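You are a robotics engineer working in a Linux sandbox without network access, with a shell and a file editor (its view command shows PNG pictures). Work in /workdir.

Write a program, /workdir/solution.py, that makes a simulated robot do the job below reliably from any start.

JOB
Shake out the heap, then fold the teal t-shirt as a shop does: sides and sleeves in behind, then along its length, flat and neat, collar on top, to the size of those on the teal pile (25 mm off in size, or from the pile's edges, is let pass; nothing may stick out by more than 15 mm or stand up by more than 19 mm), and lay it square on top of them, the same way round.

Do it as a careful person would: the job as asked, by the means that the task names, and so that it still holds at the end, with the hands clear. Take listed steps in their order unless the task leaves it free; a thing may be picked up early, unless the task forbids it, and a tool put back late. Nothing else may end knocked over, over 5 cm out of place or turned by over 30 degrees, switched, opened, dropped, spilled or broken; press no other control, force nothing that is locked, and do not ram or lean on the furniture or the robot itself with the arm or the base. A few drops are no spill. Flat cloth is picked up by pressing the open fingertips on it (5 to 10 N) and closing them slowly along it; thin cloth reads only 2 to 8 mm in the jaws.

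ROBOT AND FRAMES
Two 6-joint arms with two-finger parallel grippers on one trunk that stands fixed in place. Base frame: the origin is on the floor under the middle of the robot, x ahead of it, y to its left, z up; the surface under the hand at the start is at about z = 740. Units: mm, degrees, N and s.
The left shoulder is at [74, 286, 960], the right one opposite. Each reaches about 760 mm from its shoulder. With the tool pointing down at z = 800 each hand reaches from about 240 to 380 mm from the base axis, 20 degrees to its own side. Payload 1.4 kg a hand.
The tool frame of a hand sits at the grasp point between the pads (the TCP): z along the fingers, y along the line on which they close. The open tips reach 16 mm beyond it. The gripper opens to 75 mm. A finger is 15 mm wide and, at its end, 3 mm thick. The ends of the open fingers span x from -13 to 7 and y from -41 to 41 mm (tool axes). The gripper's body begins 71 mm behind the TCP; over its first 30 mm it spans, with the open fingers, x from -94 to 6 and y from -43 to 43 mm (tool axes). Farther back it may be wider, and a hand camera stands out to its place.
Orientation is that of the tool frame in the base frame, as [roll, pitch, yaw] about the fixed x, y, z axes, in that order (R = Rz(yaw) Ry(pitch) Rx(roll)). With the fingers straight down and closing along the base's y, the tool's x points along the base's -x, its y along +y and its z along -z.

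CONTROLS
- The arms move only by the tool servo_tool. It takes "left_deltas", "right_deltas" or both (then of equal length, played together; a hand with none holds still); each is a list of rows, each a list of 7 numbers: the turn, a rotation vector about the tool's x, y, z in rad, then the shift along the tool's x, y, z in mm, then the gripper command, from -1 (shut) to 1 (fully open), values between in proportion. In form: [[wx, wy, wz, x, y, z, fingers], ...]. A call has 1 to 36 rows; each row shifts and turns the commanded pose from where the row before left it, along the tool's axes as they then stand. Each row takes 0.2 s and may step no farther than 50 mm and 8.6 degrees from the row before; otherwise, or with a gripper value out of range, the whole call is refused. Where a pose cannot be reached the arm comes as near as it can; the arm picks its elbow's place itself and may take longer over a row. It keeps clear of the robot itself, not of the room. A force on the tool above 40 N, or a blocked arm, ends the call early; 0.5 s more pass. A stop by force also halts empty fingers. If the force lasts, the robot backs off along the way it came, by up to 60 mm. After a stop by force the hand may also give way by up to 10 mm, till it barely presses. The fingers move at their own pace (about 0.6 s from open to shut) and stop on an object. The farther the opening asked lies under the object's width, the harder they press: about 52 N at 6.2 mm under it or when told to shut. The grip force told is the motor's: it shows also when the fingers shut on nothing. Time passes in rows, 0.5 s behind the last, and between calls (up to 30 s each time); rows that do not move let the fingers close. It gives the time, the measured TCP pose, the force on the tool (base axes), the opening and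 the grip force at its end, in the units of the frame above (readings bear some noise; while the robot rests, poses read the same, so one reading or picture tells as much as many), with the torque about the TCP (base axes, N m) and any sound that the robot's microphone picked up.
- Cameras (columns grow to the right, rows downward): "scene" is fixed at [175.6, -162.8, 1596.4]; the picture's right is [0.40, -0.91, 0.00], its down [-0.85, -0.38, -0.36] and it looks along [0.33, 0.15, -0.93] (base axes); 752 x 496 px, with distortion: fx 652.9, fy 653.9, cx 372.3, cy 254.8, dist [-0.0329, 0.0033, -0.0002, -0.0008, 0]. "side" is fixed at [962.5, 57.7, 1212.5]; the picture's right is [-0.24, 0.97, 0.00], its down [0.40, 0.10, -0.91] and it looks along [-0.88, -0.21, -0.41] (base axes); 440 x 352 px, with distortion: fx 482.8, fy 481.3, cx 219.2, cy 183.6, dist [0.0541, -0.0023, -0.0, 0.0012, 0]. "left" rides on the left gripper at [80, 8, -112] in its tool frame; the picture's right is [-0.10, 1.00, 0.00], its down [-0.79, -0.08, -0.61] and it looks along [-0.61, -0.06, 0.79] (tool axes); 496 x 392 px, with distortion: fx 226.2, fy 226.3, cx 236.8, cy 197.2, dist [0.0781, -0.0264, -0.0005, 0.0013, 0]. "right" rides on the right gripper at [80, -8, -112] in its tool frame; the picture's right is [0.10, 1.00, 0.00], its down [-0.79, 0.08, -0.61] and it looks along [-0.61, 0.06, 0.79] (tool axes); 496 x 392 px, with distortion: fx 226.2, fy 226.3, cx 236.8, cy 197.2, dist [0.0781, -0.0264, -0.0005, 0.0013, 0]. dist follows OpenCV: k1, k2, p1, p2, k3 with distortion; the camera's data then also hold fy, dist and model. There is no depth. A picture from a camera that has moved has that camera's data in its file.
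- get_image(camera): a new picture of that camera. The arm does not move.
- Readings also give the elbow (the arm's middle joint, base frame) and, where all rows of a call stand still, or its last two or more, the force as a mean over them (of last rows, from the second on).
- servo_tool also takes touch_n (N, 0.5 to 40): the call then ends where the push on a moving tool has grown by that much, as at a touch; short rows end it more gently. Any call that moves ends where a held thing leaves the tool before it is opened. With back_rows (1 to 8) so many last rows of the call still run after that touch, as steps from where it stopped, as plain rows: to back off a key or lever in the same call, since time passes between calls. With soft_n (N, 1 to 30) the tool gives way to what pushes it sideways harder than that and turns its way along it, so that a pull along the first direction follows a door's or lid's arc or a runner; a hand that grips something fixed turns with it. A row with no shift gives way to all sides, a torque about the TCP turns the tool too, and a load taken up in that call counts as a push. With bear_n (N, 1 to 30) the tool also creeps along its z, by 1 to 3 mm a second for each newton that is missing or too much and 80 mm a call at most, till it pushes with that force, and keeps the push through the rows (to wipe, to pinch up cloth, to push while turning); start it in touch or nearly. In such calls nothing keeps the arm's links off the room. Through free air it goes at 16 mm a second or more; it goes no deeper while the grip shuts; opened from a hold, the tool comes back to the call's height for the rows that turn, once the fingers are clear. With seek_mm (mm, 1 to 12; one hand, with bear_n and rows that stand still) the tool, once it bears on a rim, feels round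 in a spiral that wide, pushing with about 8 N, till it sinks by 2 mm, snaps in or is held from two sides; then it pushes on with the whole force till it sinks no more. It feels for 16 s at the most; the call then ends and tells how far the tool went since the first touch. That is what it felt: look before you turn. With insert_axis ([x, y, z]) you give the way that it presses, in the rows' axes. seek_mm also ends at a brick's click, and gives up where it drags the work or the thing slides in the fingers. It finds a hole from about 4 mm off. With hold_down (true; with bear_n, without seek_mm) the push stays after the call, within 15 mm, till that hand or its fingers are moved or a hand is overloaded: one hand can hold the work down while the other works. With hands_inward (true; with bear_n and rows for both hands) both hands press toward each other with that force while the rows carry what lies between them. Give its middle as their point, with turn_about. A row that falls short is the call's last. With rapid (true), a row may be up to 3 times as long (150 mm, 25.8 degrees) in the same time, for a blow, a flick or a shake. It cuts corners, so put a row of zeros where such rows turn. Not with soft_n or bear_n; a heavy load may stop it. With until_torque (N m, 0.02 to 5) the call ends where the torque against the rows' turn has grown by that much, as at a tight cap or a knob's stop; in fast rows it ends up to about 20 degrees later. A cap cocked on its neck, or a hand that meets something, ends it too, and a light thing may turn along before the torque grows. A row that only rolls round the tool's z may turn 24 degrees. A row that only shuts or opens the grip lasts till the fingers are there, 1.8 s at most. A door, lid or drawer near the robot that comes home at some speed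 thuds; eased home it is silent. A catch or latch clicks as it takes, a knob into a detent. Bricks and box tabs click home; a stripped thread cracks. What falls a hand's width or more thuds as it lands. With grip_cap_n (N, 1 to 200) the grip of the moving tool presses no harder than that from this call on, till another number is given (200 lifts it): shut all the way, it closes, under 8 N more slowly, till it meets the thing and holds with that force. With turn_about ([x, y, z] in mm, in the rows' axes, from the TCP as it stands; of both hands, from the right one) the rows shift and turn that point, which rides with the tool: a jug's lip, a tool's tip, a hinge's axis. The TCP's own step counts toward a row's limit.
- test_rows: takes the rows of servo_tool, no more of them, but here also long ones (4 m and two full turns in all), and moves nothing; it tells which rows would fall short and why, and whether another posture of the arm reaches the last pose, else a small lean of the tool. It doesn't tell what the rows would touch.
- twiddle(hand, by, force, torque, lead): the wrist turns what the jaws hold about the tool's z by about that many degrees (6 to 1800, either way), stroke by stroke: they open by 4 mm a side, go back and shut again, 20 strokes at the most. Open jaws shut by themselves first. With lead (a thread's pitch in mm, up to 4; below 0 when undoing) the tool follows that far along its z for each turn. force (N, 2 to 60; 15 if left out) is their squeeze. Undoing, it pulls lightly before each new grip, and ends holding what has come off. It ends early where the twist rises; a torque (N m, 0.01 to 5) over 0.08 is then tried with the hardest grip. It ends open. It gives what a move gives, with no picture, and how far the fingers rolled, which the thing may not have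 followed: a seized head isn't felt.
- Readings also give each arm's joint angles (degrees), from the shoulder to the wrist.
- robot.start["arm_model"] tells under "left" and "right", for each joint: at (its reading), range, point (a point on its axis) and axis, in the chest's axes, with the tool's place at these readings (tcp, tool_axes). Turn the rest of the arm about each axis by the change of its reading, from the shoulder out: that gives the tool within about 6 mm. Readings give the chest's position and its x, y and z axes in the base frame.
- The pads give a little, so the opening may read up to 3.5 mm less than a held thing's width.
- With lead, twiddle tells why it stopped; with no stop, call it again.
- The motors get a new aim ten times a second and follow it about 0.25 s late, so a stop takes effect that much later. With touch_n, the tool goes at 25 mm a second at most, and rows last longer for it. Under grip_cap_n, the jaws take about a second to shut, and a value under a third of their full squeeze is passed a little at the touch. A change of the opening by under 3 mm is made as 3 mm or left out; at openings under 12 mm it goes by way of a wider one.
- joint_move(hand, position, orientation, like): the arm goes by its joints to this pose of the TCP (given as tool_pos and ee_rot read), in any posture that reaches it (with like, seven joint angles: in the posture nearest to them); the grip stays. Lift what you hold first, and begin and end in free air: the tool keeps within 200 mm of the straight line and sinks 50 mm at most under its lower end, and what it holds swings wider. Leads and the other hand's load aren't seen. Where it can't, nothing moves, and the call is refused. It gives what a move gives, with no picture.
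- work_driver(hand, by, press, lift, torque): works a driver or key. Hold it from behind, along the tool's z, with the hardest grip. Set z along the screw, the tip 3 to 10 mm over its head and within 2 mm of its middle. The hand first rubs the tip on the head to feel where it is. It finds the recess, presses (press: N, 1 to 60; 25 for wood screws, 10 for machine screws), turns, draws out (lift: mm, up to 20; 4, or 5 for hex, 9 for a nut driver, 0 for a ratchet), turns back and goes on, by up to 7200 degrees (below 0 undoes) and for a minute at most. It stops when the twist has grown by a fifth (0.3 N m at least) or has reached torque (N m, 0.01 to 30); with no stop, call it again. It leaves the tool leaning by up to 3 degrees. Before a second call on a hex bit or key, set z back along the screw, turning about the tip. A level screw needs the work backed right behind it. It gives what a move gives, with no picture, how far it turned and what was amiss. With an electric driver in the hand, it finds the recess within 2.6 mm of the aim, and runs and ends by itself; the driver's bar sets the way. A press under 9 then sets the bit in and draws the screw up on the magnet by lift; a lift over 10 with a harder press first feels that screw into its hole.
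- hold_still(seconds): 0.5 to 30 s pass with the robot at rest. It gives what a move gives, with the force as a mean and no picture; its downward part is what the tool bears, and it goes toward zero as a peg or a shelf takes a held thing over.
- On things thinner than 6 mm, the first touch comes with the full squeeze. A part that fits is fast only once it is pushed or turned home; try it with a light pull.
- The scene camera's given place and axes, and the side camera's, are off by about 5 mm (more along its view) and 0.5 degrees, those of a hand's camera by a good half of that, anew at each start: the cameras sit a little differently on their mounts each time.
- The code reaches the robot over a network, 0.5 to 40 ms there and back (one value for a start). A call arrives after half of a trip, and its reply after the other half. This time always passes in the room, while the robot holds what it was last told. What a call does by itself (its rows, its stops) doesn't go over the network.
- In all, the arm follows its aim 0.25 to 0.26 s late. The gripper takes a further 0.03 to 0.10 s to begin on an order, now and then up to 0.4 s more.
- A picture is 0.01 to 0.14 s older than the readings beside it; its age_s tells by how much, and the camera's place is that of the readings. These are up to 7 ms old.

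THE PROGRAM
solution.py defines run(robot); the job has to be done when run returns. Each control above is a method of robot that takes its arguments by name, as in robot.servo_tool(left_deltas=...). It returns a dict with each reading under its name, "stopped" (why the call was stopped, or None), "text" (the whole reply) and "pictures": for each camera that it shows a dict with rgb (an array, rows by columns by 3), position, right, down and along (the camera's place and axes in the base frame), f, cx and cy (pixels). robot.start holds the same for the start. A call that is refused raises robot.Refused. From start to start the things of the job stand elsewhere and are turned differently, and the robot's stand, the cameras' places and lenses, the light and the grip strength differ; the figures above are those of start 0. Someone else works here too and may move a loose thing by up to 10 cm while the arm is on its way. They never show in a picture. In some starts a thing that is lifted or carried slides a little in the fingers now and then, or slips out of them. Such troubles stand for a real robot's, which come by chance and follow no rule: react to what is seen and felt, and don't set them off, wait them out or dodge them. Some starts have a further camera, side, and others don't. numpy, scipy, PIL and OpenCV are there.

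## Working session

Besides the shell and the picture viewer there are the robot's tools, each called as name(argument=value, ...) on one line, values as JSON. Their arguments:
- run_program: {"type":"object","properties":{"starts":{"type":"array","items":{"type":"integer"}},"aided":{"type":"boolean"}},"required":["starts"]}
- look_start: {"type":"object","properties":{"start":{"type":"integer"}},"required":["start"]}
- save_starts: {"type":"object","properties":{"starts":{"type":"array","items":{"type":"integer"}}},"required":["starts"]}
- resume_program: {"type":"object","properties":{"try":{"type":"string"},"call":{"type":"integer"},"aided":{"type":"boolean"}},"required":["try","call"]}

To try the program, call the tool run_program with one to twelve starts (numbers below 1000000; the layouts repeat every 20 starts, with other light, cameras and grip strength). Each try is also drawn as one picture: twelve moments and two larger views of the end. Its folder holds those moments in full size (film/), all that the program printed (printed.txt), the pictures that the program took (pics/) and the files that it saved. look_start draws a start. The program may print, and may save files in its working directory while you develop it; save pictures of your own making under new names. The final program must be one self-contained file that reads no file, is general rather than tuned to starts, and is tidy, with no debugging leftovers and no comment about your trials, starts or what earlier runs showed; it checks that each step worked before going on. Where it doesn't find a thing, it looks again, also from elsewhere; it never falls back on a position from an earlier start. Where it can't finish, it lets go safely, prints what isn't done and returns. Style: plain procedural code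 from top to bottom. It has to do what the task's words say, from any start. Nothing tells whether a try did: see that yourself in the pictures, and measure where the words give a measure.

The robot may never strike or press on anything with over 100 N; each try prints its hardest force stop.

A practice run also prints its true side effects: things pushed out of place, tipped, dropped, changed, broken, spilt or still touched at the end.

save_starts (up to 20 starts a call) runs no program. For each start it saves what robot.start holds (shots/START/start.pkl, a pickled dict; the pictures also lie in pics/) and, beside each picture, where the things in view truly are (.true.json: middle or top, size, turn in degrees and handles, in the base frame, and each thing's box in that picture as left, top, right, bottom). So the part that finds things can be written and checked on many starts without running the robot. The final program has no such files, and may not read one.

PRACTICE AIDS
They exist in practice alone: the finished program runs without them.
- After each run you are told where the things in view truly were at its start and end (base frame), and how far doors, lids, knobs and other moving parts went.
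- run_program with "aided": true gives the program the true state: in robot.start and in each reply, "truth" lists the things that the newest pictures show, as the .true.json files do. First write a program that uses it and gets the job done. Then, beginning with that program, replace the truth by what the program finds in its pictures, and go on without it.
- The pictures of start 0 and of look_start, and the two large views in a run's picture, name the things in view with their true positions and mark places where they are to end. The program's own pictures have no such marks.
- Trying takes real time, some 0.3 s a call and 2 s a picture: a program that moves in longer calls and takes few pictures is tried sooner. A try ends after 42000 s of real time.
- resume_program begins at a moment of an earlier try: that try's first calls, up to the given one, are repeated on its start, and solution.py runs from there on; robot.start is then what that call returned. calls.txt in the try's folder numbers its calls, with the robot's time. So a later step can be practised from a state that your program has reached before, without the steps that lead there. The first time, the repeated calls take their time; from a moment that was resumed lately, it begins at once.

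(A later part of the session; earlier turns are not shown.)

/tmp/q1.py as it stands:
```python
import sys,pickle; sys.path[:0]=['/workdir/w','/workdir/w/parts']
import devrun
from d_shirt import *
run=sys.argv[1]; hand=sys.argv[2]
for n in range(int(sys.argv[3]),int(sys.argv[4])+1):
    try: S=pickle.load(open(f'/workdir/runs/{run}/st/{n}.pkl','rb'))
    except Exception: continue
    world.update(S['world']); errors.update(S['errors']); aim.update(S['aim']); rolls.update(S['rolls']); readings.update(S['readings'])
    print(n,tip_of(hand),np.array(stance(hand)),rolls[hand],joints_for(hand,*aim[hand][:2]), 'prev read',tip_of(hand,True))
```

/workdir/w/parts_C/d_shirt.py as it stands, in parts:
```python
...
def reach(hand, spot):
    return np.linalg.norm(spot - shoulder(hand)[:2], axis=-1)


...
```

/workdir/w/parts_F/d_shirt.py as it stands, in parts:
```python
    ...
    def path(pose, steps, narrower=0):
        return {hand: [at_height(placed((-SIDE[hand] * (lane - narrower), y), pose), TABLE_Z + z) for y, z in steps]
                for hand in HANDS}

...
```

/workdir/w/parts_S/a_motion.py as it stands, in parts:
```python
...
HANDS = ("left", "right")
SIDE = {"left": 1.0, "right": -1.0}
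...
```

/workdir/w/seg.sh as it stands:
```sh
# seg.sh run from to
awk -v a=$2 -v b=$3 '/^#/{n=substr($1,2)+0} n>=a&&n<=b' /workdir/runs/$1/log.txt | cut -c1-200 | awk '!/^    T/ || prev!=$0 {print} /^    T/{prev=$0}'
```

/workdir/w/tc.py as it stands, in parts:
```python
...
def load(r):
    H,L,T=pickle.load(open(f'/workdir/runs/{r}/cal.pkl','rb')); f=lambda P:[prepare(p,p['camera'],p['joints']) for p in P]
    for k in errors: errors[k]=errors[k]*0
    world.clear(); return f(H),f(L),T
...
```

```bash
cd /workdir; sh w/seg.sh 089_start224 342 420 | cut -c1-230
```

```text
#342 5r 410.9s 8R  |l 335,262,1112 e1,0,1 F1,0,0 w0.0 |r 337,-302,1112 e0,-2,1 F0,-0,0 w0.0
LOOK 342
    T [[896, 2, 755], [872, -117, 745], [891, -36, 747], [823, -50, 749]] neck [891, -81, 765] open 0.27 top 803.0
follow [620.6 -54.7  -1.3] [619.8 -53.7  -1.5] 1.0
#343 7r 413.4s 7R  |l 655,111,846 e4,-3,7 F1,-1,0 w44.9 |r 649,-219,840 e3,-2,9 F-3,1,1 w44.5
#344 3r 414.4s 2  |l 652,112,790 e1,-1,3 F-3,-1,1 w44.9 |r 647,-217,785 e2,-1,6 F-5,1,2 w44.5
#345 3r 415.5s 3  |l 653,112,770 e2,-2,19 F-6,0,4 w44.7 |r 648,-217,764 e3,-0,22 F-6,0,5 w44.4
#346 4r 417.3s 6  |l 655,98,772 e3,13,4 F-1,2,1 w44.7 |r 652,-201,766 e4,-12,4 F2,-1,0 w44.5
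#349 39r 419.0s 4  |l 656,59,776 e2,1,8 F-4,1,1 w44.9 |r 653,-166,766 e1,-5,3 F-3,-0,2 w44.5
#352 40r 420.1s 1  |l 657,59,775 e2,2,7 F0,0,-0 w5.4 |r 652,-165,766 e0,-5,3 F-1,-0,-0 w4.9
grips {'left': array([ 36.5, 113.2, 743.4]), 'right': array([  34.4, -116.2,  746.1])}
#353 59r 421.7s 5  |l 642,75,825 e0,-1,-11 F-1,0,0 w5.4 |r 636,-180,822 e-1,1,-9 F4,-1,-2 w4.9
    T [[870, -5, 755], [842, -123, 745], [865, -43, 747], [795, -54, 749]] neck [865, -87, 765] open 0.27 top 830.0
#356 89r 424.6s 11  |l 426,76,859 e3,1,-5 F3,-1,-1 w5.4 |r 397,-181,857 e1,-2,-3 F2,1,-2 w4.9
    T [[650, -27, 758], [607, -145, 756], [634, -64, 760], [589, -77, 796]] neck [682, -108, 742] open 0.27 top 867.0
#359 74r 426.5s 6  |l 309,83,870 e5,-2,2 F3,-0,-1 w5.3 |r 280,-162,868 e5,2,2 F2,0,-0 w4.9
    T [[539, -14, 803], [501, -134, 792], [523, -53, 798], [462, -64, 799]] neck [605, -90, 754] open 0.29 top 882.0
#362 67r 428.0s 4  |l 268,85,828 e9,-3,9 F1,1,2 w5.3 |r 239,-154,825 e8,3,7 F1,-2,2 w4.8
    T [[509, -9, 803], [473, -129, 793], [495, -48, 799], [434, -60, 799]] neck [595, -86, 789] open 0.31 top 838.0
#365 32r 429.0s 1  |r 238,-154,823 e7,3,5 F0,-0,0 w29.8
#366 48r 430.3s 6R  |r 213,-213,823 e-2,11,-45 F0,1,-1 w29.8
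   !! right hand out of reach, approached as far as the arm can: row 4 (row 4: the arm would meet the robot's body; short by 10.0 mm and 2.0 degrees)
    T [[509, -9, 803], [473, -129, 793], [494, -48, 799], [434, -60, 799]] neck [595, -86, 789] open 0.32 top 835.0
#367 30r 431.1s 2  |r 213,-213,823 e-2,11,-45 F-0,0,-1 w29.8
   !! right hand out of reach, approached as far as the arm can: row 1 (row 1: the arm would meet the robot's body; short by 28.0 mm and 2.0 degrees)
    T [[509, -9, 803], [472, -129, 793], [494, -48, 799], [434, -60, 799]] neck [595, -86, 789] open 0.32 top 835.0
#368 30r 431.8s 1  |r 213,-213,823 e-2,11,-45 F0,1,-1 w29.8
   !! right hand out of reach, approached as far as the arm can: row 1 (row 1: the arm would meet the robot's body; short by 45.0 mm and 1.0 degrees)
stack: an arm fell short of its aim
#369 39r 432.7s 1  |r 214,-212,824 e0,0,1 F-1,-0,-0 w40.8
#370 25r 433.5s 4  |r 214,-212,824 e-2,-0,-127 F-0,1,-1 w40.8
   !! right hand out of reach, approached as far as the arm can: row 1 (row 1: the arm would meet the robot's body; short by 32.0 mm and 2.0 degrees)
#371 23r 434.2s 3R  |r 214,-212,824 e-2,-0,-127 F-0,1,-0 w40.8
   !! right hand out of reach, approached as far as the arm can: row 1 (row 1: the arm would meet the robot's body; short by 62.0 mm and 3.0 degrees)
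    T [[509, -9, 803], [472, -129, 793], [494, -48, 799], [434, -60, 799]] neck [594, -86, 789] open 0.32 top 835.0
#372 24r 434.9s 5R  |r 214,-212,824 e-123,88,-287 F1,1,-2 w40.8
   !! right hand out of reach, approached as far as the arm can: row 1 (row 1: the arm would meet the robot's body; short by 43.0 mm and 12.0 degrees)
#373 30r 435.9s 1  |l 264,88,824 e5,-1,5 F-1,-0,1 w41.1
#374 37r 437.2s 4  |l 259,88,952 e-1,1,-3 F-1,1,-2 w41.1
#375 3r 438.8s 5R  |l 333,261,1111 e-1,-0,0 F-2,-0,-3 w41.1
#376 3r 440.0s 10R  |l 341,243,1098 e-129,74,64 F-1,0,-1 w0.0 |r 214,-213,824 e-138,-98,-276 F-0,0,-1 w0.0
   !! right hand out of reach, approached as far as the arm can: row 1 (row 1: the arm would meet the robot's body; short by 24.0 mm and 19.0 degrees)
stack: row 1 steps farther than a row can; nothing moved
#377 2r 441.1s 1  |l 342,243,1098 e-129,74,65 F-2,-0,-1 w41.1
#378 3r 442.4s 1  |r 214,-213,824 e-137,-98,-276 F0,0,0 w41.0
#379 2r 443.4s 2R  |l 338,261,1108 e4,-0,-3 F0,0,-2 w41.1
#380 2r 444.1s 0  |l 336,261,1111 e2,-1,0 F1,-1,2 w41.1 |r 214,-213,824 e0,0,0 F-1,-0,-0 w41.0
#381 2r 444.9s 5R  |r 214,-213,824 e-123,87,-287 F0,1,1 w41.0
   !! right hand out of reach, approached as far as the arm can: row 1 (row 1: the arm would meet the robot's body; short by 43.0 mm and 13.0 degrees)
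```

```bash
cd /workdir; python3 /tmp/q1.py 089_start224 right 356 369; python3 /tmp/q1.py 089_start232 right 403 432;  python3 /tmp/q1.py 089_start232 left 403 432; cat w/fake.py; ls w; grep -n "^366\|^365" runs/089_start224/calls.txt | cut -c1-900
```

```text
356 [ 401.5 -170.4  858.1] [53.4 63. ] 90 [ -4.3  18.4 145.8 -30.   46.8  55.1] prev read [ 640.2 -171.6  822.4]
359 [ 277.3 -155.9  858.1] [63.4 39. ] 90 [  7.5  -9.  150.7  14.4  29.3  41.9] prev read [ 402.9 -172.2  854.8]
362 [ 232.6 -150.8  808.1] [68.4 27. ] 90 [ 18.5  -4.9 155.4  11.8  18.3  44.1] prev read [ 282.7 -154.3  860.7]
365 [ 232.6 -150.8  808.1] [68.4 27. ] 90 [ 18.5  -4.9 155.4  11.8  18.3  44.1] prev read [ 241.2 -147.7  815. ]
366 [ 216.8 -217.4  858.1] [83.4 27. ] 90 [  0.2 -11.1 144.9  43.2  24.7   8.4] prev read [ 239.5 -148.   813.7]
367 [ 216.8 -217.4  858.1] [83.4 27. ] 90 [  0.2 -11.1 144.9  43.2  24.7   8.4] prev read [ 215.3 -206.   812.7]
368 [ 216.8 -217.4  858.1] [83.4 27. ] 90 [  0.2 -11.1 144.9  43.2  24.7   8.4] prev read [ 215.2 -206.   812.7]
369 [ 215.2 -206.   812.7] [82.6 26.4] 90 [  3.9  -3.7 151.6  27.4  23.9  13.3] prev read [ 215.2 -206.   812.7]
403 [ 649.2 -109.9  830.2] [60.5 63. ] 90 [ 3.4 71.4 50.9 13.9 48.2 52.7] prev read [665.1 -93.7 769.7]
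406 [ 411.7 -105.1  857.2] [59.7 63. ] 90 [  6.6  25.4 136.1 -28.3  45.2  56.7] prev read [ 649.1 -108.2  821.4]
409 [ 286.7 -104.4  857.2] [69.7 39. ] 90 [ 17.6   1.6 142.5  12.4  29.5  42.9] prev read [ 413.  -106.7  855.3]
412 [ 241.7 -104.1  807.2] [69.7 33. ] 90 [ 24.3   3.9 152.7   1.8  22.5  47.4] prev read [ 292.  -103.   861.5]
415 [ 241.7 -104.1  807.2] [69.7 33. ] 90 [ 24.3   3.9 152.7   1.8  22.5  47.4] prev read [ 249.1 -101.4  814.7]
416 [ 233.3 -172.1  857.2] [69.7 30. ] 90 [  8.9 -11.8 148.5  30.5  25.5  30.6] prev read [ 246.1 -102.4  812.5]
419 [ 233.3 -172.1  857.2] [69.7 30. ] 90 [  8.9 -11.8 148.5  30.5  25.5  30.6] prev read [ 231.2 -173.4  855.2]
420 [246.8 -87.2 795.2] [69.7 30. ] 90 [ 28.9   9.1 148.8   1.3  18.8  51. ] prev read [ 231.5 -173.3  855.1]
423 [246.8 -87.2 795.2] [69.7 30. ] 90 [ 28.9   9.1 148.8   1.3  18.8  51. ] prev read [249.1 -86.8 799.9]
424 [246.8 -87.2 795.2] [69.7 30. ] 90 [ 28.9   9.1 148.8   1.3  18.8  51. ] prev read [249.3 -86.8 799.8]
427 [246.8 -87.2 857.2] [69.7 30. ] 90 [ 28.9  -3.8 142.7  20.4  18.8  51. ] prev read [249.3 -86.8 799.8]
430 [ 416.5 -191.9 1025.2] [70. 30.] 90 [ 1.8 20.7 72.5 77.6 27.3 22.6] prev read [245.8 -89.1 856.1]
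403 [647.1 118.8 830.4] [-59.5  63. ] 90 [ -3.1  62.4  69.9  -3.2 -46.1 -53.7] prev read [663.3 103.  770.6]
406 [412.9 123.6 857.4] [-60.3  63. ] 90 [ -4.4  21.5 142.1 -34.8 -45.8 -54.2] prev read [648.1 116.6 823.1]
409 [287.9 124.3 857.4] [-70.3  39. ] 90 [-15.9  -4.6 147.9   8.  -28.9 -40.7] prev read [414.9 122.6 856.8]
412 [242.9 124.5 807.4] [-70.3  27. ] 90 [-26.6  -2.1 154.2   4.2 -16.4 -47.6] prev read [292.7 120.9 862.6]
415 [242.9 124.5 807.4] [-70.3  27. ] 90 [-26.6  -2.1 154.2   4.2 -16.4 -47.6] prev read [251.9 118.7 817.4]
416 [242.9 124.5 807.4] [-70.3  27. ] 90 [-26.6  -2.1 154.2   4.2 -16.4 -47.6] prev read [251.7 118.5 817.6]
419 [242.9 124.5 807.4] [-70.3  27. ] 90 [-26.6  -2.1 154.2   4.2 -16.4 -47.6] prev read [251.7 118.5 817.6]
420 [242.9 124.5 807.4] [-70.3  27. ] 90 [-26.6  -2.1 154.2   4.2 -16.4 -47.6] prev read [251.7 118.5 817.6]
423 [242.9 124.5 807.4] [-70.3  27. ] 90 [-26.6  -2.1 154.2   4.2 -16.4 -47.6] prev read [251.7 118.5 817.5]
424 [235.3 192.6 857.4] [-75.3  27. ] 90 [ -7.7 -15.  148.8  31.7 -22.9 -22.8] prev read [250.5 120.6 815.7]
427 [235.3 192.6 857.4] [-75.3  27. ] 90 [ -7.7 -15.  148.8  31.7 -22.9 -22.8] prev read [234.4 193.2 856.2]
430 [ 416.4  212.8 1025.4] [-70.  27.] 90 [ -0.5  16.1  77.7  72.6 -23.3 -20.8] prev read [234.4 193.1 856.2]
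"""a robot that just follows, to catch errors in the code"""
import sys,pickle,os; sys.path.insert(0,'/workdir/w'); sys.path.insert(0,'/workdir/w/parts')
from a_motion import *
import a_motion as c
class Fake:
    class Refused(Exception): pass
    def __init__(s,length=640):
        s.p={h:list(pose_for(h,REST[h]))+[1.] for h in HANDS}; s.t=0; s.start=s.rd(); s.L=length
    def rd(s):
        r={'stopped':None,'text':'','time_s':round(s.t,1)}
        P={h:s.p[h][0].copy() for h in HANDS}
        if len(holding)==2:
            d=P['left']-P['right']; n=np.linalg.norm(d)
            if n>s.L: P['left']-=d/n*(n-s.L)/2; P['right']+=d/n*(n-s.L)/2
        for h in HANDS:
            r[h+'_tool_pos']=P[h]; r[h+'_ee_rot']=Rotation.from_matrix(s.p[h][1]).as_euler('xyz',degrees=True); r[h+'_grip_width']=max(3.0,37.5*(s.p[h][2]+1)); r[h+'_contact_force']=[0,0,max(0,755-P[h][2])*.3]
        return r
    def servo_tool(s,rapid=False,**k):
        import caps; worst=(999,)
        for i in range(len(k.get('left_deltas') or k.get('right_deltas'))):
          worst=min(worst,caps.clearance(*[joints_for(h,*s.p[h][:2]) for h in HANDS])+(i,s.p['left'][0].round(),s.p['right'][0].round()),key=lambda w:w[0])
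          for h in HANDS:
            for row in k.get(h+'_deltas',[])[i:i+1]:
                assert np.linalg.norm(row[3:6])<(150 if rapid else 50) and np.degrees(np.linalg.norm(row[:3]))<(25.8 if rapid else 8.6),row
                p,A,g=s.p[h]; s.p[h]=[p+A@row[3:6],A@Rotation.from_rotvec(row[:3]).as_matrix(),row[6]]
                q=joints_for(h,*s.p[h][:2]); assert np.linalg.norm(pose_for(h,q)[0]-s.p[h][0])<.5 and (q>JOINT_LOW-4).all() and (q<JOINT_HIGH+4).all(),(h,q)
        if worst[0]<30: print('   CLASH?',round(worst[0]),*worst[1:])
        s.t+=.5+.2*len(k.get('left_deltas') or k.get('right_deltas')); return s.rd()
__pycache__
body.pkl
build.py
cal0.png
cal1.py
cal13.png
cal19.png
cal3.png
cal4.png
cal7.png
cal9.pkl
cal_20.pkl
cal_21.pkl
cal_22.pkl
cal_24.pkl
cal_25.pkl
cal_27.pkl
cal_29.pkl
cal_32.pkl
cal_33.pkl
cal_34.pkl
cal_38.pkl
cal_39.pkl
caps.py
chain.py
clash_in.pkl
cu.py
dev.py
devlog.py
devrun.py
drv_full.py
drv_last.py
drv_probe.py
e1.py
ed.py
fake.py
ff.py
fin.py
fs.py
ft.py
hc.py
head.txt
hm.py
jo10.pkl
jo9.pkl
kin.py
layouts.pkl
lg.py
lk.py
m_scene0.png
m_scene1.png
m_side.png
mk.py
mont.py
ms.sh
o.png
o1
o2
o2.png
o3.png
parts
parts_A
parts_B
parts_C
parts_D
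parts_E
parts_F
parts_G
parts_H
parts_I
parts_J
parts_K
parts_L
parts_M
parts_N
parts_O
parts_P
parts_Q
parts_R
parts_S
parts_T
pb.py
pinches.py
pk.py
probe.py
rad.npy
raw.py
rec_start40.pkl
rec_start46.pkl
sc.py
seg.sh
sight.pkl
sl.sh
sn.py
sp.py
sum.sh
surv.py
surv2.py
t.png
t1.py
t2.py
t3.py
t4.py
t5.py
t6.py
t7.py
t8.py
t9.py
t_bed.py
t_body.py
t_cal.py
t_ez.py
t_ez2.py
t_fake.py
t_fr.py
t_jo.py
t_jo2.py
t_jo3.py
t_jo4.py
t_jo5.py
t_jo6.py
t_jo7.py
t_jo8.py
t_lay.py
t_m.py
t_ov.py
t_pk.py
t_pr.py
t_push.py
t_r2.py
t_sl.py
tc.py
tc.sh
tr.py
u.py
v.png
v.py
v1.png
v1.py
v2.png
v2.py
v3.py
v4.py
v5.py
v6.py
vl.py
365:365 429.0 s servo_tool
366:366 430.3 s servo_tool
```

```bash
cd /workdir/w; diff -r parts parts_T | head; diff -r parts parts_S | head; cat t_body.py; python3 - <<'E'
import pickle
B=pickle.load(open('body.pkl','rb')); print(type(B),len(B)); 
print(B[:3] if isinstance(B,list) else [ (getattr(b,'shape',None)) for b in B])
E
cat drv_probe.py | head -50
```

```text
Binary files parts/__pycache__/a_motion.cpython-313.pyc and parts_T/__pycache__/a_motion.cpython-313.pyc differ
Binary files parts/__pycache__/b_see.cpython-313.pyc and parts_T/__pycache__/b_see.cpython-313.pyc differ
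Binary files parts/__pycache__/c_hands.cpython-313.pyc and parts_T/__pycache__/c_hands.cpython-313.pyc differ
Binary files parts/__pycache__/d_shirt.cpython-313.pyc and parts_T/__pycache__/d_shirt.cpython-313.pyc differ
diff -r parts/a_motion.py parts_T/a_motion.py
2d1
< from contextlib import suppress
23d21
< rolls = dict.fromkeys(HANDS, 0.0)   # how far each hand is rolled about its fingers, camera inward
25d22
Binary files parts/__pycache__/c_hands.cpython-313.pyc and parts_S/__pycache__/c_hands.cpython-313.pyc differ
Binary files parts/__pycache__/d_shirt.cpython-313.pyc and parts_S/__pycache__/d_shirt.cpython-313.pyc differ
from vl import *
import collections
O=pickle.load(open('body.pkl','rb')); print(collections.Counter(o[6] for o in O))
B=[o for o in O if 'body' in o[6] and o[7]>1]
rows=[]
for hd,t,y,z,x,s,_,_ in B:
    A=tool_axes(hd,t); p=np.array([x+s,y,z]); rows.append([hd,t,*p,*(p+A@(80,8,-112)),*(p+A@(-44,0,-100))])
rows=np.array(rows); print(len(rows)); print(rows[np.argsort(rows[:,7])][::3].round().astype(int))
from scipy.optimize import least_squares
P=rows[:,2:5]; A=tool_axes(rows[:,0],rows[:,1])
def dist(pt,c):
    q=P+A@pt; return np.sqrt((q[:,0]-c[0]).clip(0)**2+(q[:,2]-c[1])**2+(np.abs(q[:,1])-c[2]).clip(0)**2)
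def res(v): return np.min([dist(v[3:6],v)-v[6],dist(v[7:10],v)-v[10],dist(v[11:14],v)-v[14]],0)
v0=np.array([128,822,400,80,8,-112,64,-44,0,-90,90,-5,0,-20,60.])
f=least_squares(lambda v:np.r_[res(v),0.05*(v-v0)],v0); print(f.x,np.percentile(res(f.x),[0,5,50,95,100]))
v=np.array([125,822,400,80,8,-112,66,-40,0,-80,95,0,0,-10,60.]); print(np.percentile(res(v),[0,5,50,95,100]))
c=P+A@(80,0,-112); b=P+A@(-44,0,-100)
ok=(np.abs(c)>(198,490,890)).any(1)&(np.abs(b)>(250,540,1060)).any(1); print('missed',rows[ok].round())
S=pickle.load(open('/workdir/runs/031_start25/st/146.pkl','rb')); p,R,_=S['aim']['left']; print(p,p+R@(80,0,-112),S['errors']['left'])
<class 'list'> 320
[(-0.8055603619076237, 40.65469048855985, 162.4837446232164, np.float64(936.7255852185601), 150, 0, '', 0), (-109.50706996937335, 52.16638489288124, -158.84108755755744, np.float64(785.1310495536469), 180, 9.0, "the arm would meet the robot's body", 28), (-12.536980355163493, 1.974070148364632, 86.29294935452481, np.float64(774.2065699773975), 180, 4.0, "the arm would meet the robot's body", 30)]
import sys; sys.path.insert(0,'/workdir/w')
import devrun,probe,pickle,traceback,t_fake
from d_shirt import *
import d_shirt as d
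def run(r):
    devrun.begin(r); F=probe.Probe(r); devrun.setall('robot',F); devrun.snap=lambda *a:print(F.k,np.array([stance(h) for h in HANDS]).ravel().round(),end=" ")
    d.print=lambda *a:0
    for s in (20,25,22,32,38):
        t_fake.rig(F,s)
        for fs in ((make_room,take_heap,take_one_side,spread_out,fold_first_side),(fold_second_side,draw_nearer),(fold_length,),(bring_board,stack)):
            F.reset()
            try:
                for f in fs: f()
            except Trouble as e: print(e)
            print(s,f.__name__,F.bad)
```

```bash
cd /workdir; cat > /tmp/q2.py <<'E'
import sys,pickle,glob; sys.path[:0]=['/workdir/w','/workdir/w/parts']
import devrun
from d_shirt import *
rows=[]
for f in glob.glob('/workdir/runs/0[6-8]*/st/*.pkl'):
    try: S=pickle.load(open(f,'rb'))
    except Exception: continue
    for h in HANDS:
        R=Rotation.from_euler('xyz',S['readings'][h+'_ee_rot'],degrees=True).as_matrix(); p=np.array(S['readings'][h+'_tool_pos'])
        c=p+R@(80,8*SIDE[h],-112)
        rows.append((round(float(reach(h,c[:2]))),tuple(c.round()),tuple(p.round()),h,f.split('runs/')[1]))
rows.sort(); seen=set()
for r in rows:
    k=(r[4].split('/')[0],r[3],r[0]//4)
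    if k in seen: continue
    seen.add(k); print(r)
    if len(seen)>40: break
E
python3 /tmp/q2.py; grep -l "meet the robot" runs/0[5-8]*/log.txt
```

```text
(37, (76.0, -267.0, 1107.0), (193.0, -260.0, 1034.0), 'right', '081_start160/st/171.pkl')
(39, (75.0, -265.0, 1105.0), (195.0, -261.0, 1037.0), 'right', '089_start224/st/88.pkl')
(39, (77.0, -265.0, 1106.0), (196.0, -261.0, 1037.0), 'right', '077_start124/st/75.pkl')
(41, (73.0, -261.0, 1106.0), (191.0, -254.0, 1036.0), 'right', '084_start180/st/77.pkl')
(42, (75.0, -260.0, 1103.0), (194.0, -254.0, 1033.0), 'right', '081_start160/st/74.pkl')
(45, (73.0, -257.0, 1104.0), (191.0, -250.0, 1034.0), 'right', '088_start220/st/96.pkl')
(45, (75.0, -257.0, 1106.0), (194.0, -254.0, 1038.0), 'right', '079_start144/st/75.pkl')
(56, (75.0, -246.0, 1105.0), (191.0, -233.0, 1033.0), 'right', '083_start165/st/77.pkl')
(68, (108.0, -348.0, 1279.0), (241.0, -310.0, 1278.0), 'right', '069_start58/st/167.pkl')
(70, (110.0, -349.0, 1289.0), (245.0, -324.0, 1289.0), 'right', '067_start58/st/149.pkl')
(72, (121.0, -262.0, 1349.0), (242.0, -324.0, 1367.0), 'right', '069_start58/st/101.pkl')
(73, (128.0, 326.0, 1288.0), (247.0, 256.0, 1287.0), 'left', '065_start32/st/146.pkl')
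(74, (122.0, -260.0, 1348.0), (243.0, -323.0, 1366.0), 'right', '067_start58/st/127.pkl')
(74, (127.0, 270.0, 1227.0), (264.0, 254.0, 1241.0), 'left', '066_start40/st/69.pkl')
(75, (128.0, -330.0, 1264.0), (252.0, -325.0, 1325.0), 'right', '071_start46/st/141.pkl')
(76, (129.0, -332.0, 1260.0), (252.0, -328.0, 1321.0), 'right', '071_start46/st/125.pkl')
(76, (136.0, 294.0, 1247.0), (272.0, 282.0, 1266.0), 'left', '083_start165/st/72.pkl')
(78, (114.0, 243.0, 1315.0), (240.0, 296.0, 1337.0), 'left', '071_start46/st/111.pkl')
(78, (137.0, 289.0, 1308.0), (266.0, 272.0, 1351.0), 'left', '074_start86/st/111.pkl')
(80, (116.0, 243.0, 1283.0), (242.0, 295.0, 1305.0), 'left', '071_start46/st/104.pkl')
(80, (126.0, -255.0, 1362.0), (249.0, -319.0, 1364.0), 'right', '066_start53/st/101.pkl')
(82, (114.0, 239.0, 1342.0), (240.0, 292.0, 1364.0), 'left', '069_start46/st/90.pkl')
(82, (128.0, -255.0, 923.0), (214.0, -213.0, 824.0), 'right', '089_start224/st/379.pkl')
(82, (130.0, 344.0, 1237.0), (258.0, 394.0, 1247.0), 'left', '067_start46/st/70.pkl')
(82, (142.0, -296.0, 1303.0), (274.0, -301.0, 1342.0), 'right', '074_start86/st/111.pkl')
(83, (136.0, 333.0, 1282.0), (247.0, 253.0, 1265.0), 'left', '062_start25/st/109.pkl')
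(83, (141.0, -281.0, 1370.0), (256.0, -356.0, 1366.0), 'right', '066_start40/st/88.pkl')
(84, (142.0, 320.0, 1235.0), (280.0, 318.0, 1243.0), 'left', '076_start102/st/69.pkl')
(85, (84.0, -218.0, 1119.0), (199.0, -212.0, 1043.0), 'right', '066_start40/st/75.pkl')
(85, (139.0, 332.0, 1308.0), (253.0, 254.0, 1300.0), 'left', '064_start25/st/108.pkl')
(85, (145.0, 306.0, 1386.0), (256.0, 227.0, 1402.0), 'left', '083_start165/st/93.pkl')
(86, (135.0, 343.0, 1221.0), (256.0, 404.0, 1246.0), 'left', '069_start46/st/71.pkl')
(86, (145.0, -317.0, 1288.0), (269.0, -298.0, 1344.0), 'right', '074_start97/st/110.pkl')
(87, (123.0, -360.0, 1302.0), (254.0, -320.0, 1289.0), 'right', '069_start58/st/123.pkl')
(87, (145.0, 283.0, 1235.0), (282.0, 265.0, 1242.0), 'left', '088_start220/st/91.pkl')
(88, (132.0, -350.0, 1229.0), (269.0, -336.0, 1240.0), 'right', '079_start133/st/223.pkl')
(88, (140.0, 335.0, 1282.0), (251.0, 255.0, 1265.0), 'left', '061_start25/st/112.pkl')
(88, (141.0, 334.0, 1239.0), (278.0, 320.0, 1248.0), 'left', '083_start177/st/72.pkl')
(88, (145.0, -277.0, 1288.0), (279.0, -279.0, 1319.0), 'right', '072_start92/st/97.pkl')
(89, (116.0, -369.0, 1220.0), (252.0, -356.0, 1238.0), 'right', '066_start53/st/82.pkl')
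(89, (122.0, -365.0, 1217.0), (259.0, -352.0, 1225.0), 'right', '065_start32/st/97.pkl')
runs/079_start133/log.txt
runs/089_start224/log.txt
```

```bash
cd /workdir; sh w/seg.sh 089_start232 392 446 | cut -c1-230; grep -h JUDGE runs/*/log.txt; grep -l JUDGE runs/*/log.txt
```

```text
#392 4r 471.2s 8R  |l 335,261,1112 e1,-1,1 F1,-1,2 w0.0 |r 337,-303,1113 e-0,-3,2 F1,-0,2 w0.0
LOOK 392
    T [[886, 71, 745], [827, -42, 745], [898, 28, 753], [774, 21, 748]] neck [904, -13, 759] open 0.27 top 785.0
follow [621.7   4.4   0.5] [621.8   4.9   0.5] 0.9824561403508771
#393 4r 473.8s 7R  |l 647,161,842 e2,-2,4 F-3,1,1 w45.2 |r 660,-156,837 e2,-2,3 F2,1,1 w45.2
#394 2r 474.8s 2  |l 646,162,790 e1,-1,4 F-0,-0,-0 w45.2 |r 660,-155,787 e1,-1,6 F-6,-0,2 w45.2
#395 2r 475.9s 3  |l 647,160,771 e2,-3,21 F-6,0,5 w44.8 |r 661,-153,766 e2,1,21 F-4,-0,3 w45.2
#396 19r 477.6s 5  |l 651,144,774 e4,9,5 F2,1,1 w45.2 |r 663,-134,766 e1,-8,3 F-0,0,1 w45.2
#399 48r 479.0s 4  |l 650,108,778 e-1,1,7 F-4,1,1 w45.2 |r 666,-101,773 e2,-2,9 F-5,-1,2 w45.2
#402 63r 480.5s 1  |l 653,108,778 e2,1,8 F0,1,1 w8.0 |r 666,-101,771 e2,-2,7 F-2,0,0 w6.0
grips {'left': array([ 36.4, 111.7, 745.4]), 'right': array([  36.5, -113. ,  745.2])}
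#403 64r 482.2s 5  |l 638,122,831 e1,-2,-7 F1,-0,-3 w8.0 |r 650,-115,823 e-0,2,-9 F7,0,-3 w6.0
    T [[860, 58, 745], [794, -54, 745], [870, 14, 753], [745, 14, 748]] neck [875, -28, 759] open 0.26 top 841.0
#406 115r 485.1s 11  |l 405,128,864 e2,-1,-0 F2,0,-1 w8.0 |r 413,-116,853 e1,-2,-2 F2,0,-2 w6.0
    T [[625, 52, 750], [572, -65, 774], [629, 5, 755], [540, -6, 796]] neck [645, -27, 762] open 0.26 top 873.0
#409 86r 486.7s 5  |l 288,123,871 e5,-3,5 F1,-0,0 w8.0 |r 291,-114,865 e5,1,4 F1,0,-1 w5.6
    T [[524, 46, 793], [452, -68, 793], [517, -2, 802], [410, -8, 795]] neck [589, -29, 774] open 0.28 top 888.0
#412 55r 488.1s 4  |l 249,116,829 e8,-5,10 F1,1,3 w8.0 |r 249,-112,818 e7,3,7 F0,-0,2 w5.6
    T [[495, 46, 793], [421, -71, 795], [487, -5, 802], [380, -9, 795]] neck [562, -32, 789] open 0.29 top 842.0
#415 47r 489.1s 1  |r 246,-113,816 e4,2,5 F-0,-1,1 w29.6
#416 81r 490.8s 6  |r 230,-181,862 e-2,-1,-2 F-0,1,-2 w29.6
    T [[494, 46, 793], [421, -71, 795], [486, -5, 802], [380, -9, 795]] neck [561, -32, 789] open 0.3 top 838.0
#419 35r 491.8s 1  |r 230,-181,862 e-2,-1,-2 F0,0,-1 w0.0
#420 61r 493.4s 5  |r 250,-98,805 e2,0,5 F0,1,2 w0.0
    T [[494, 45, 793], [421, -72, 795], [486, -5, 802], [380, -9, 795]] neck [561, -32, 789] open 0.3 top 838.0
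#423 32r 494.4s 1  |l 248,118,827 e7,-4,8 F1,-0,1 w29.6
#424 54r 496.1s 6  |l 232,196,864 e-1,1,-1 F1,-2,-2 w29.6
#427 9r 497.3s 3  |r 246,-101,861 e-1,-2,-1 F-0,-1,-0 w0.0
#430 3r 499.0s 5R  |l 411,214,1037 e-1,-3,4 F-4,-1,-3 w29.6 |r 409,-198,1038 e-3,-0,2 F-4,2,-1 w0.0
#433 3r 500.4s 4R  |l 335,260,1116 e1,-1,5 F0,-1,1 w29.6 |r 338,-298,1115 e1,2,4 F-0,1,1 w0.0
MARK stack 433 23:03:11
    T [[494, 45, 793], [421, -72, 795], [486, -5, 802], [380, -9, 795]] neck [561, -32, 789] open 0.3 top 828.0
    board [406.0, 2.0, 744.0] -1.0 [407.7   2.4  -1.3]
JUDGE corners [[-180, 70, 16], [-172, -219, -37], [168, -206, -34], [133, 61, 14]] neck [168, -70, 2] middle [-24, -72, 4] top 41.0 own [[90, -4, 6], [36, -131, 8], [90, -55, 15], [-14, -75, 8]] pile 
#436 5r 502.8s 9R  |l 468,167,1037 e-3,-2,3 F-3,-2,-1 w0.0 |r 350,-116,1104 e-1,-1,5 F-0,-2,-0 w0.0
#439 8r 506.3s 15R  |l 371,87,1204 e1,-3,-1 F1,-1,0 w0.0 |r 442,-521,1091 e-3,-0,4 F-1,1,-2 w0.0
#442 5r 508.5s 8R  |l 335,261,1114 e1,-1,3 F1,-0,2 w0.0 |r 337,-303,1114 e0,-3,3 F2,-0,1 w0.0
#443 1r 509.3s 0  |l 335,261,1110 e0,-0,-1 F1,-0,2 w0.0 |r 337,-303,1114 e0,-3,3 F1,-0,1 w0.0
#444 1r 510.0s 0  |l 335,261,1110 e0,-0,-1 F2,-1,2 w0.0 |r 337,-302,1111 e0,-2,-0 F3,-0,3 w0.0
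LOOK 444
PEEK 444
pile [-1.7 66.4 20.8 23.7] 108.0 0.02772045028142563
check_pile: the shirt does not lie square on the pile
#445 4r 511.5s 1  |l 335,261,1110 e0,-0,-1 F1,0,0 w41.2
#446 2r 512.6s 3R  |l 330,271,1130 e-0,-0,-1 F0,0,-0 w41.2
JUDGE corners [[-147, 138, 24], [-149, -141, 15], [166, -126, 9], [168, 149, 8]] neck [195, -11, -10] middle [6, 4, 12] top 36.0 own [[122, 56, 8], [116, -65, 6], [79, 53, 13], [59, 11, 5]] pile in board [-29.7   4.2] 1.4091557832700499
JUDGE corners [[161, 139, 6], [-168, 134, 21], [-172, -146, 28], [183, -160, 12]] neck [204, 1, -17] middle [-5, -4, 11] top 38.0 own [[99, 60, 13], [51, -61, 5], [123, -50, 7], [11, 30, 7]] pile in board [-6.8  4. ] 1.4855683598608795
JUDGE corners [[-146, 152, 33], [-196, -131, 13], [145, -124, 22], [147, 130, 18]] neck [163, 17, 2] middle [-22, 0, 14] top 41.0 own [[90, 13, 12], [46, -62, 6], [68, 47, 30], [30, -17, 13]] pile in board [-6.7  4.2] 0.788938329984967
JUDGE corners [[-180, 70, 16], [-172, -219, -37], [168, -206, -34], [133, 61, 14]] neck [168, -70, 2] middle [-24, -72, 4] top 41.0 own [[90, -4, 6], [36, -131, 8], [90, -55, 15], [-14, -75, 8]] pile in board [-3.1 60.5] -7.671003623416842
runs/080_start156/log.txt
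runs/083_start165/log.txt
runs/085_start203/log.txt
runs/089_start232/log.txt
```

```bash
cd /workdir; ls runs/089_start232 | tr '\n' ' '; ls runs/089_start232/film; cat w/cu.py; cat w/hm.py; python3 - <<'E'
import pickle
S=pickle.load(open('/workdir/runs/089_start232/st/444.pkl','rb'))
for k,v in S['truth'].items(): print(k,v)
E
```

```text
cal.pkl calls.txt film film.png log.txt look_011.pkl look_046.pkl look_063.pkl look_072.pkl look_087.pkl look_108.pkl look_134.pkl look_162.pkl look_183.pkl look_200.pkl look_218.pkl look_222.pkl look_226.pkl look_233.pkl look_245.pkl look_289.pkl look_309.pkl look_329.pkl look_347.pkl look_368.pkl look_385.pkl look_392.pkl look_444.pkl look_473.pkl look_491.pkl look_508.pkl look_525.pkl pics printed.txt snap_122_side.png snap_130_side.png snap_146_side.png snap_149_side.png snap_169_side.png snap_170_scene.png snap_206_side.png snap_207_scene.png snap_209_side.png snap_210_scene.png snap_212_side.png snap_213_scene.png snap_215_side.png snap_216_scene.png snap_220_side.png snap_221_scene.png snap_224_side.png snap_225_scene.png snap_228_side.png snap_229_scene.png snap_231_side.png snap_232_scene.png snap_250_side.png snap_251_scene.png snap_253_side.png snap_254_scene.png snap_257_side.png snap_258_scene.png snap_260_side.png snap_261_scene.png snap_264_side.png snap_265_scene.png snap_268_side.png snap_269_scene.png snap_272_side.png snap_273_scene.png snap_275_side.png snap_276_scene.png snap_278_side.png snap_279_scene.png snap_397_side.png snap_398_scene.png snap_400_side.png snap_401_scene.png snap_404_side.png snap_405_scene.png snap_407_side.png snap_408_scene.png snap_410_side.png snap_411_scene.png snap_413_side.png snap_414_scene.png snap_417_side.png snap_418_scene.png snap_421_side.png snap_422_scene.png snap_425_side.png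 snap_426_scene.png snap_428_side.png snap_429_scene.png snap_431_side.png snap_432_scene.png snap_434_scene.png snap_435_side.png solution.py st 00_0s.png
01_83s.png
02_135s.png
03_262s.png
04_289s.png
05_327s.png
06_339s.png
07_469s.png
08_485s.png
09_497s.png
10_527s.png
11_602s.png
"""cu.py run_start:n : close-up pictures of a scan"""
import cv2,numpy as np,glob,pickle,sys
r,n=sys.argv[1].split(':'); r,s=r.split('_'); d=f'../runs/{int(r):03d}_start{s}'
f=f'{d}/look_{int(n):03d}.pkl' if n else sorted(glob.glob(d+'/look_*'))[-1]; print(f)
P=pickle.load(open(f,'rb'))[0]
ims=[cv2.resize(p['rgb'][:260,:,::-1],None,fx=1.4,fy=1.4,interpolation=cv2.INTER_CUBIC) for p in P]
cv2.imwrite('o.png',np.clip(np.vstack([np.hstack(ims[i:i+2]) for i in range(0,len(ims),2)])*1.3,0,255).astype('uint8'))
"""hm.py run_start:n,... : height maps"""
from vl import *
def heights(P,base=740,top=66,res=1.25):
    f=chart(P,'teal',base+15); 
    if base<760: f=np.where(inside(MAP_XY,world['board'],BOARD_SIZE,-25),0,f)
    l,n=ndimage.label(f>.5); m=l==1+np.bincount(l.ravel())[1:].argmax(); pts=MAP_XY[m]; lo,hi=pts.min(0)-15,pts.max(0)+15
    G=np.moveaxis(np.mgrid[lo[0]:hi[0]:res,lo[1]:hi[1]:res],0,-1); mask=on_map(m,G)>.5
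    for p in P:
        g=np.log(p['rgb'][...,1:].astype(np.float32).mean(2)+8); p['g']=g
    zs=np.arange(0,top,1.5); C=[]
    B=lambda a,s:cv2.GaussianBlur(a,(0,0),s)
    for z in zs:
        V=[]
        for p in P:
            v=in_picture(p,'g',G,base+z); ok=np.isfinite(v); w=(ok&(np.nan_to_num(in_picture(p,'teal',G,base+z))>.8)).astype(np.float32); w=cv2.erode(w,np.ones((3,3))); v=np.nan_to_num(v)*w
            v=(B(v,.8)/(B(w,.8)+1e-6)-B(v,5)/(B(w,5)+1e-6))*w; V.append((v/np.sqrt(B(v*v,4)+2e-5),w))
        s=sum(B(a*b,4) for i,(a,_) in enumerate(V) for b,_ in V[:i]); w=sum(B(a*b,4) for i,(_,a) in enumerate(V) for _,b in V[:i])
        C.append(1-s/(w+.3))
    C=np.array(C).transpose(1,2,0); C[~mask]=np.minimum(zs/30,1)*.3; T=0
    pen=np.minimum(.03*np.abs(np.subtract.outer(zs,zs)/1.5)**2+.12*(1-np.eye(len(zs))),5).astype(np.float32)*3
    for k in range(4):
        A=np.rot90(C,k).copy()
        for i in range(1,len(A)): m_=(A[i-1][:,None,:]+pen).min(2); A[i]+=m_-m_.min(1,keepdims=True)
        T=T+np.rot90(A,-k)
    H=ndimage.median_filter(zs[T.argmin(2)],7); return G,H*mask,mask
def show(G,H,mask,label):
    im=cv2.applyColorMap((H/60*255).clip(0,255).astype(np.uint8),cv2.COLORMAP_TURBO); im[~mask]=0; im=cv2.resize(im[::-1,::-1],None,fx=1.5,fy=1.5); h=H[::-1,::-1]
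    for i in range(20,h.shape[0],24):
        for j in range(20,h.shape[1],24):
            if h[i,j]: cv2.putText(im,'%d'%h[i,j],(int(j*1.5)-7,int(i*1.5)+4),0,.35,(0,0,0))
    cv2.putText(im,label,(4,12),0,.45,(255,255,255)); return im
if __name__=='__main__':
    ims=[]; base=740
    for a in sys.argv[1:]:
        if a.isdigit(): base=int(a); continue
        r,ns=a.split(':'); r,s=r.split('_')
        for n in ns.split(','):
            P,t=load(f'/workdir/runs/{int(r):03d}_start{s}/look_{int(n):03d}.pkl'); G,H,m=heights(P,base)
            ims.append(show(G,H,m,f"{r}_{s}:{n} true {t['teal t-shirt']['top_z']-base:.0f} med {np.median(H[m]):.0f} p99 {np.percentile(H[m],99):.0f}"))
    h=max(i.shape[0] for i in ims); cv2.imwrite('/workdir/w/o3.png',np.hstack([np.pad(i,((0,h-i.shape[0]),(0,4),(0,0))) for i in ims]))
teal t-shirt {'name': 'teal t-shirt', 'centre': [371.0, -4.0, 791.0], 'corners': [[239.0, 160.0, 803.0], [202.0, -126.0, 750.0], [540.0, -167.0, 753.0], [547.0, 102.0, 801.0]], 'top_z': 828.0, 'own_corners': [[494.0, 45.0, 793.0], [421.0, -72.0, 795.0], [486.0, -5.0, 802.0], [380.0, -9.0, 795.0]], 'lies_open': 0.3, 'neck': [561.0, -32.0, 789.0]}
pile {'name': 'folded teal t-shirt', 'centre': [406.0, 63.0, 777.0], 'size': [286.0, 372.0, 20.0], 'yaw': -99.0, 'tilt': 0, 'foot_top_z': [768.0, 787.0]}
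pile2 {'name': 'folded teal t-shirt', 'centre': [411.0, 55.0, 758.0], 'size': [286.0, 372.0, 20.0], 'yaw': -101.0, 'tilt': 0, 'foot_top_z': [748.0, 768.0]}
shirt board {'name': 'shirt board', 'centre': [406.0, 2.0, 744.0], 'size': [320.0, 390.0, 8.0], 'yaw': -91.0, 'tilt': 0, 'foot_top_z': [740.0, 748.0]}
```

```bash
cd /workdir/w; ls ../runs/085_start203/look_* ../runs/083_start165/look_* ../runs/080_start156/look_* | tr '\n' ' '; grep -n "JUDGE" -B3 ../runs/085_start203/log.txt ../runs/083_start165/log.txt ../runs/080_start156/log.txt | grep PEEK
```

```text
../runs/080_start156/look_009.pkl ../runs/080_start156/look_034.pkl ../runs/080_start156/look_041.pkl ../runs/080_start156/look_054.pkl ../runs/080_start156/look_076.pkl ../runs/080_start156/look_100.pkl ../runs/080_start156/look_122.pkl ../runs/080_start156/look_139.pkl ../runs/080_start156/look_154.pkl ../runs/080_start156/look_172.pkl ../runs/080_start156/look_191.pkl ../runs/080_start156/look_233.pkl ../runs/080_start156/look_245.pkl ../runs/080_start156/look_257.pkl ../runs/080_start156/look_269.pkl ../runs/080_start156/look_276.pkl ../runs/080_start156/look_327.pkl ../runs/083_start165/look_011.pkl ../runs/083_start165/look_036.pkl ../runs/083_start165/look_043.pkl ../runs/083_start165/look_056.pkl ../runs/083_start165/look_078.pkl ../runs/083_start165/look_102.pkl ../runs/083_start165/look_124.pkl ../runs/083_start165/look_140.pkl ../runs/083_start165/look_155.pkl ../runs/083_start165/look_174.pkl ../runs/083_start165/look_198.pkl ../runs/083_start165/look_240.pkl ../runs/083_start165/look_252.pkl ../runs/083_start165/look_264.pkl ../runs/083_start165/look_276.pkl ../runs/083_start165/look_283.pkl ../runs/083_start165/look_343.pkl ../runs/083_start165/look_356.pkl ../runs/083_start165/look_368.pkl ../runs/083_start165/look_380.pkl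 ../runs/085_start203/look_011.pkl ../runs/085_start203/look_036.pkl ../runs/085_start203/look_043.pkl ../runs/085_start203/look_056.pkl ../runs/085_start203/look_077.pkl ../runs/085_start203/look_101.pkl ../runs/085_start203/look_123.pkl ../runs/085_start203/look_140.pkl ../runs/085_start203/look_155.pkl ../runs/085_start203/look_174.pkl ../runs/085_start203/look_178.pkl ../runs/085_start203/look_182.pkl ../runs/085_start203/look_189.pkl ../runs/085_start203/look_199.pkl ../runs/085_start203/look_212.pkl ../runs/085_start203/look_227.pkl ../runs/085_start203/look_269.pkl ../runs/085_start203/look_281.pkl ../runs/085_start203/look_293.pkl ../runs/085_start203/look_305.pkl ../runs/085_start203/look_312.pkl ../runs/085_start203/look_362.pkl ../runs/085_start203/look_374.pkl ../runs/085_start203/look_386.pkl ../runs/085_start203/look_398.pkl ../runs/085_start203/look_410.pkl ../runs/085_start203/look_424.pkl ../runs/085_start203/look_436.pkl ../runs/085_start203/look_448.pkl ../runs/085_start203/look_460.pkl ../runs/083_start165/log.txt-364-PEEK 343
../runs/080_start156/log.txt-352-PEEK 327
```

View /workdir/runs/089_start224/film.png

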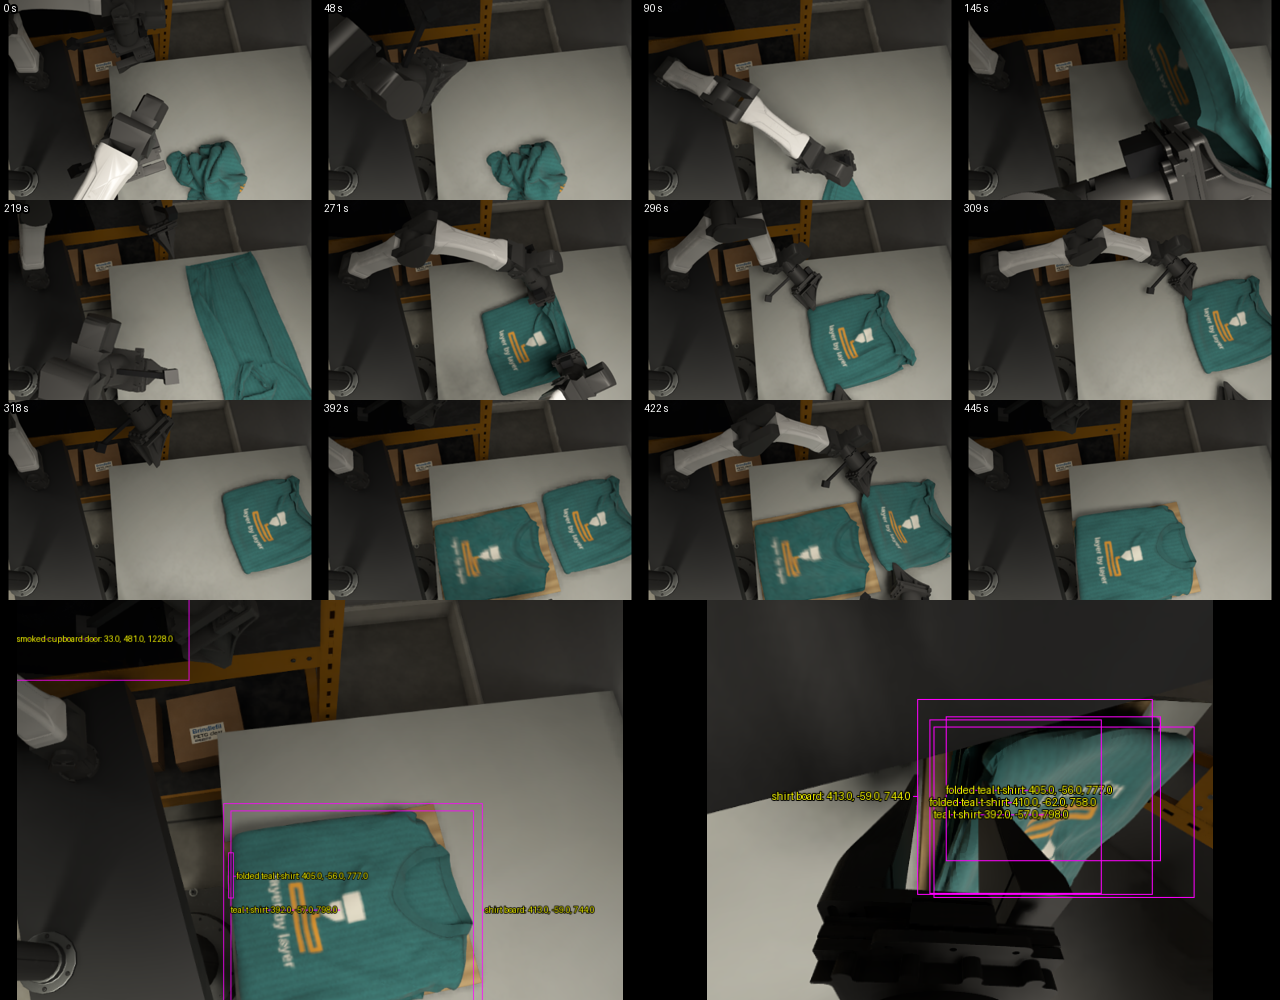

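```bash
cd /workdir/w; time python3 hm.py 787 80_156:327 83_165:343 85_203:362; python3 cu.py 85_203:362
```

```text
../runs/085_start203/look_362.pkl
real	0m12.930s
user	0m12.884s
sys	0m0.220s
```

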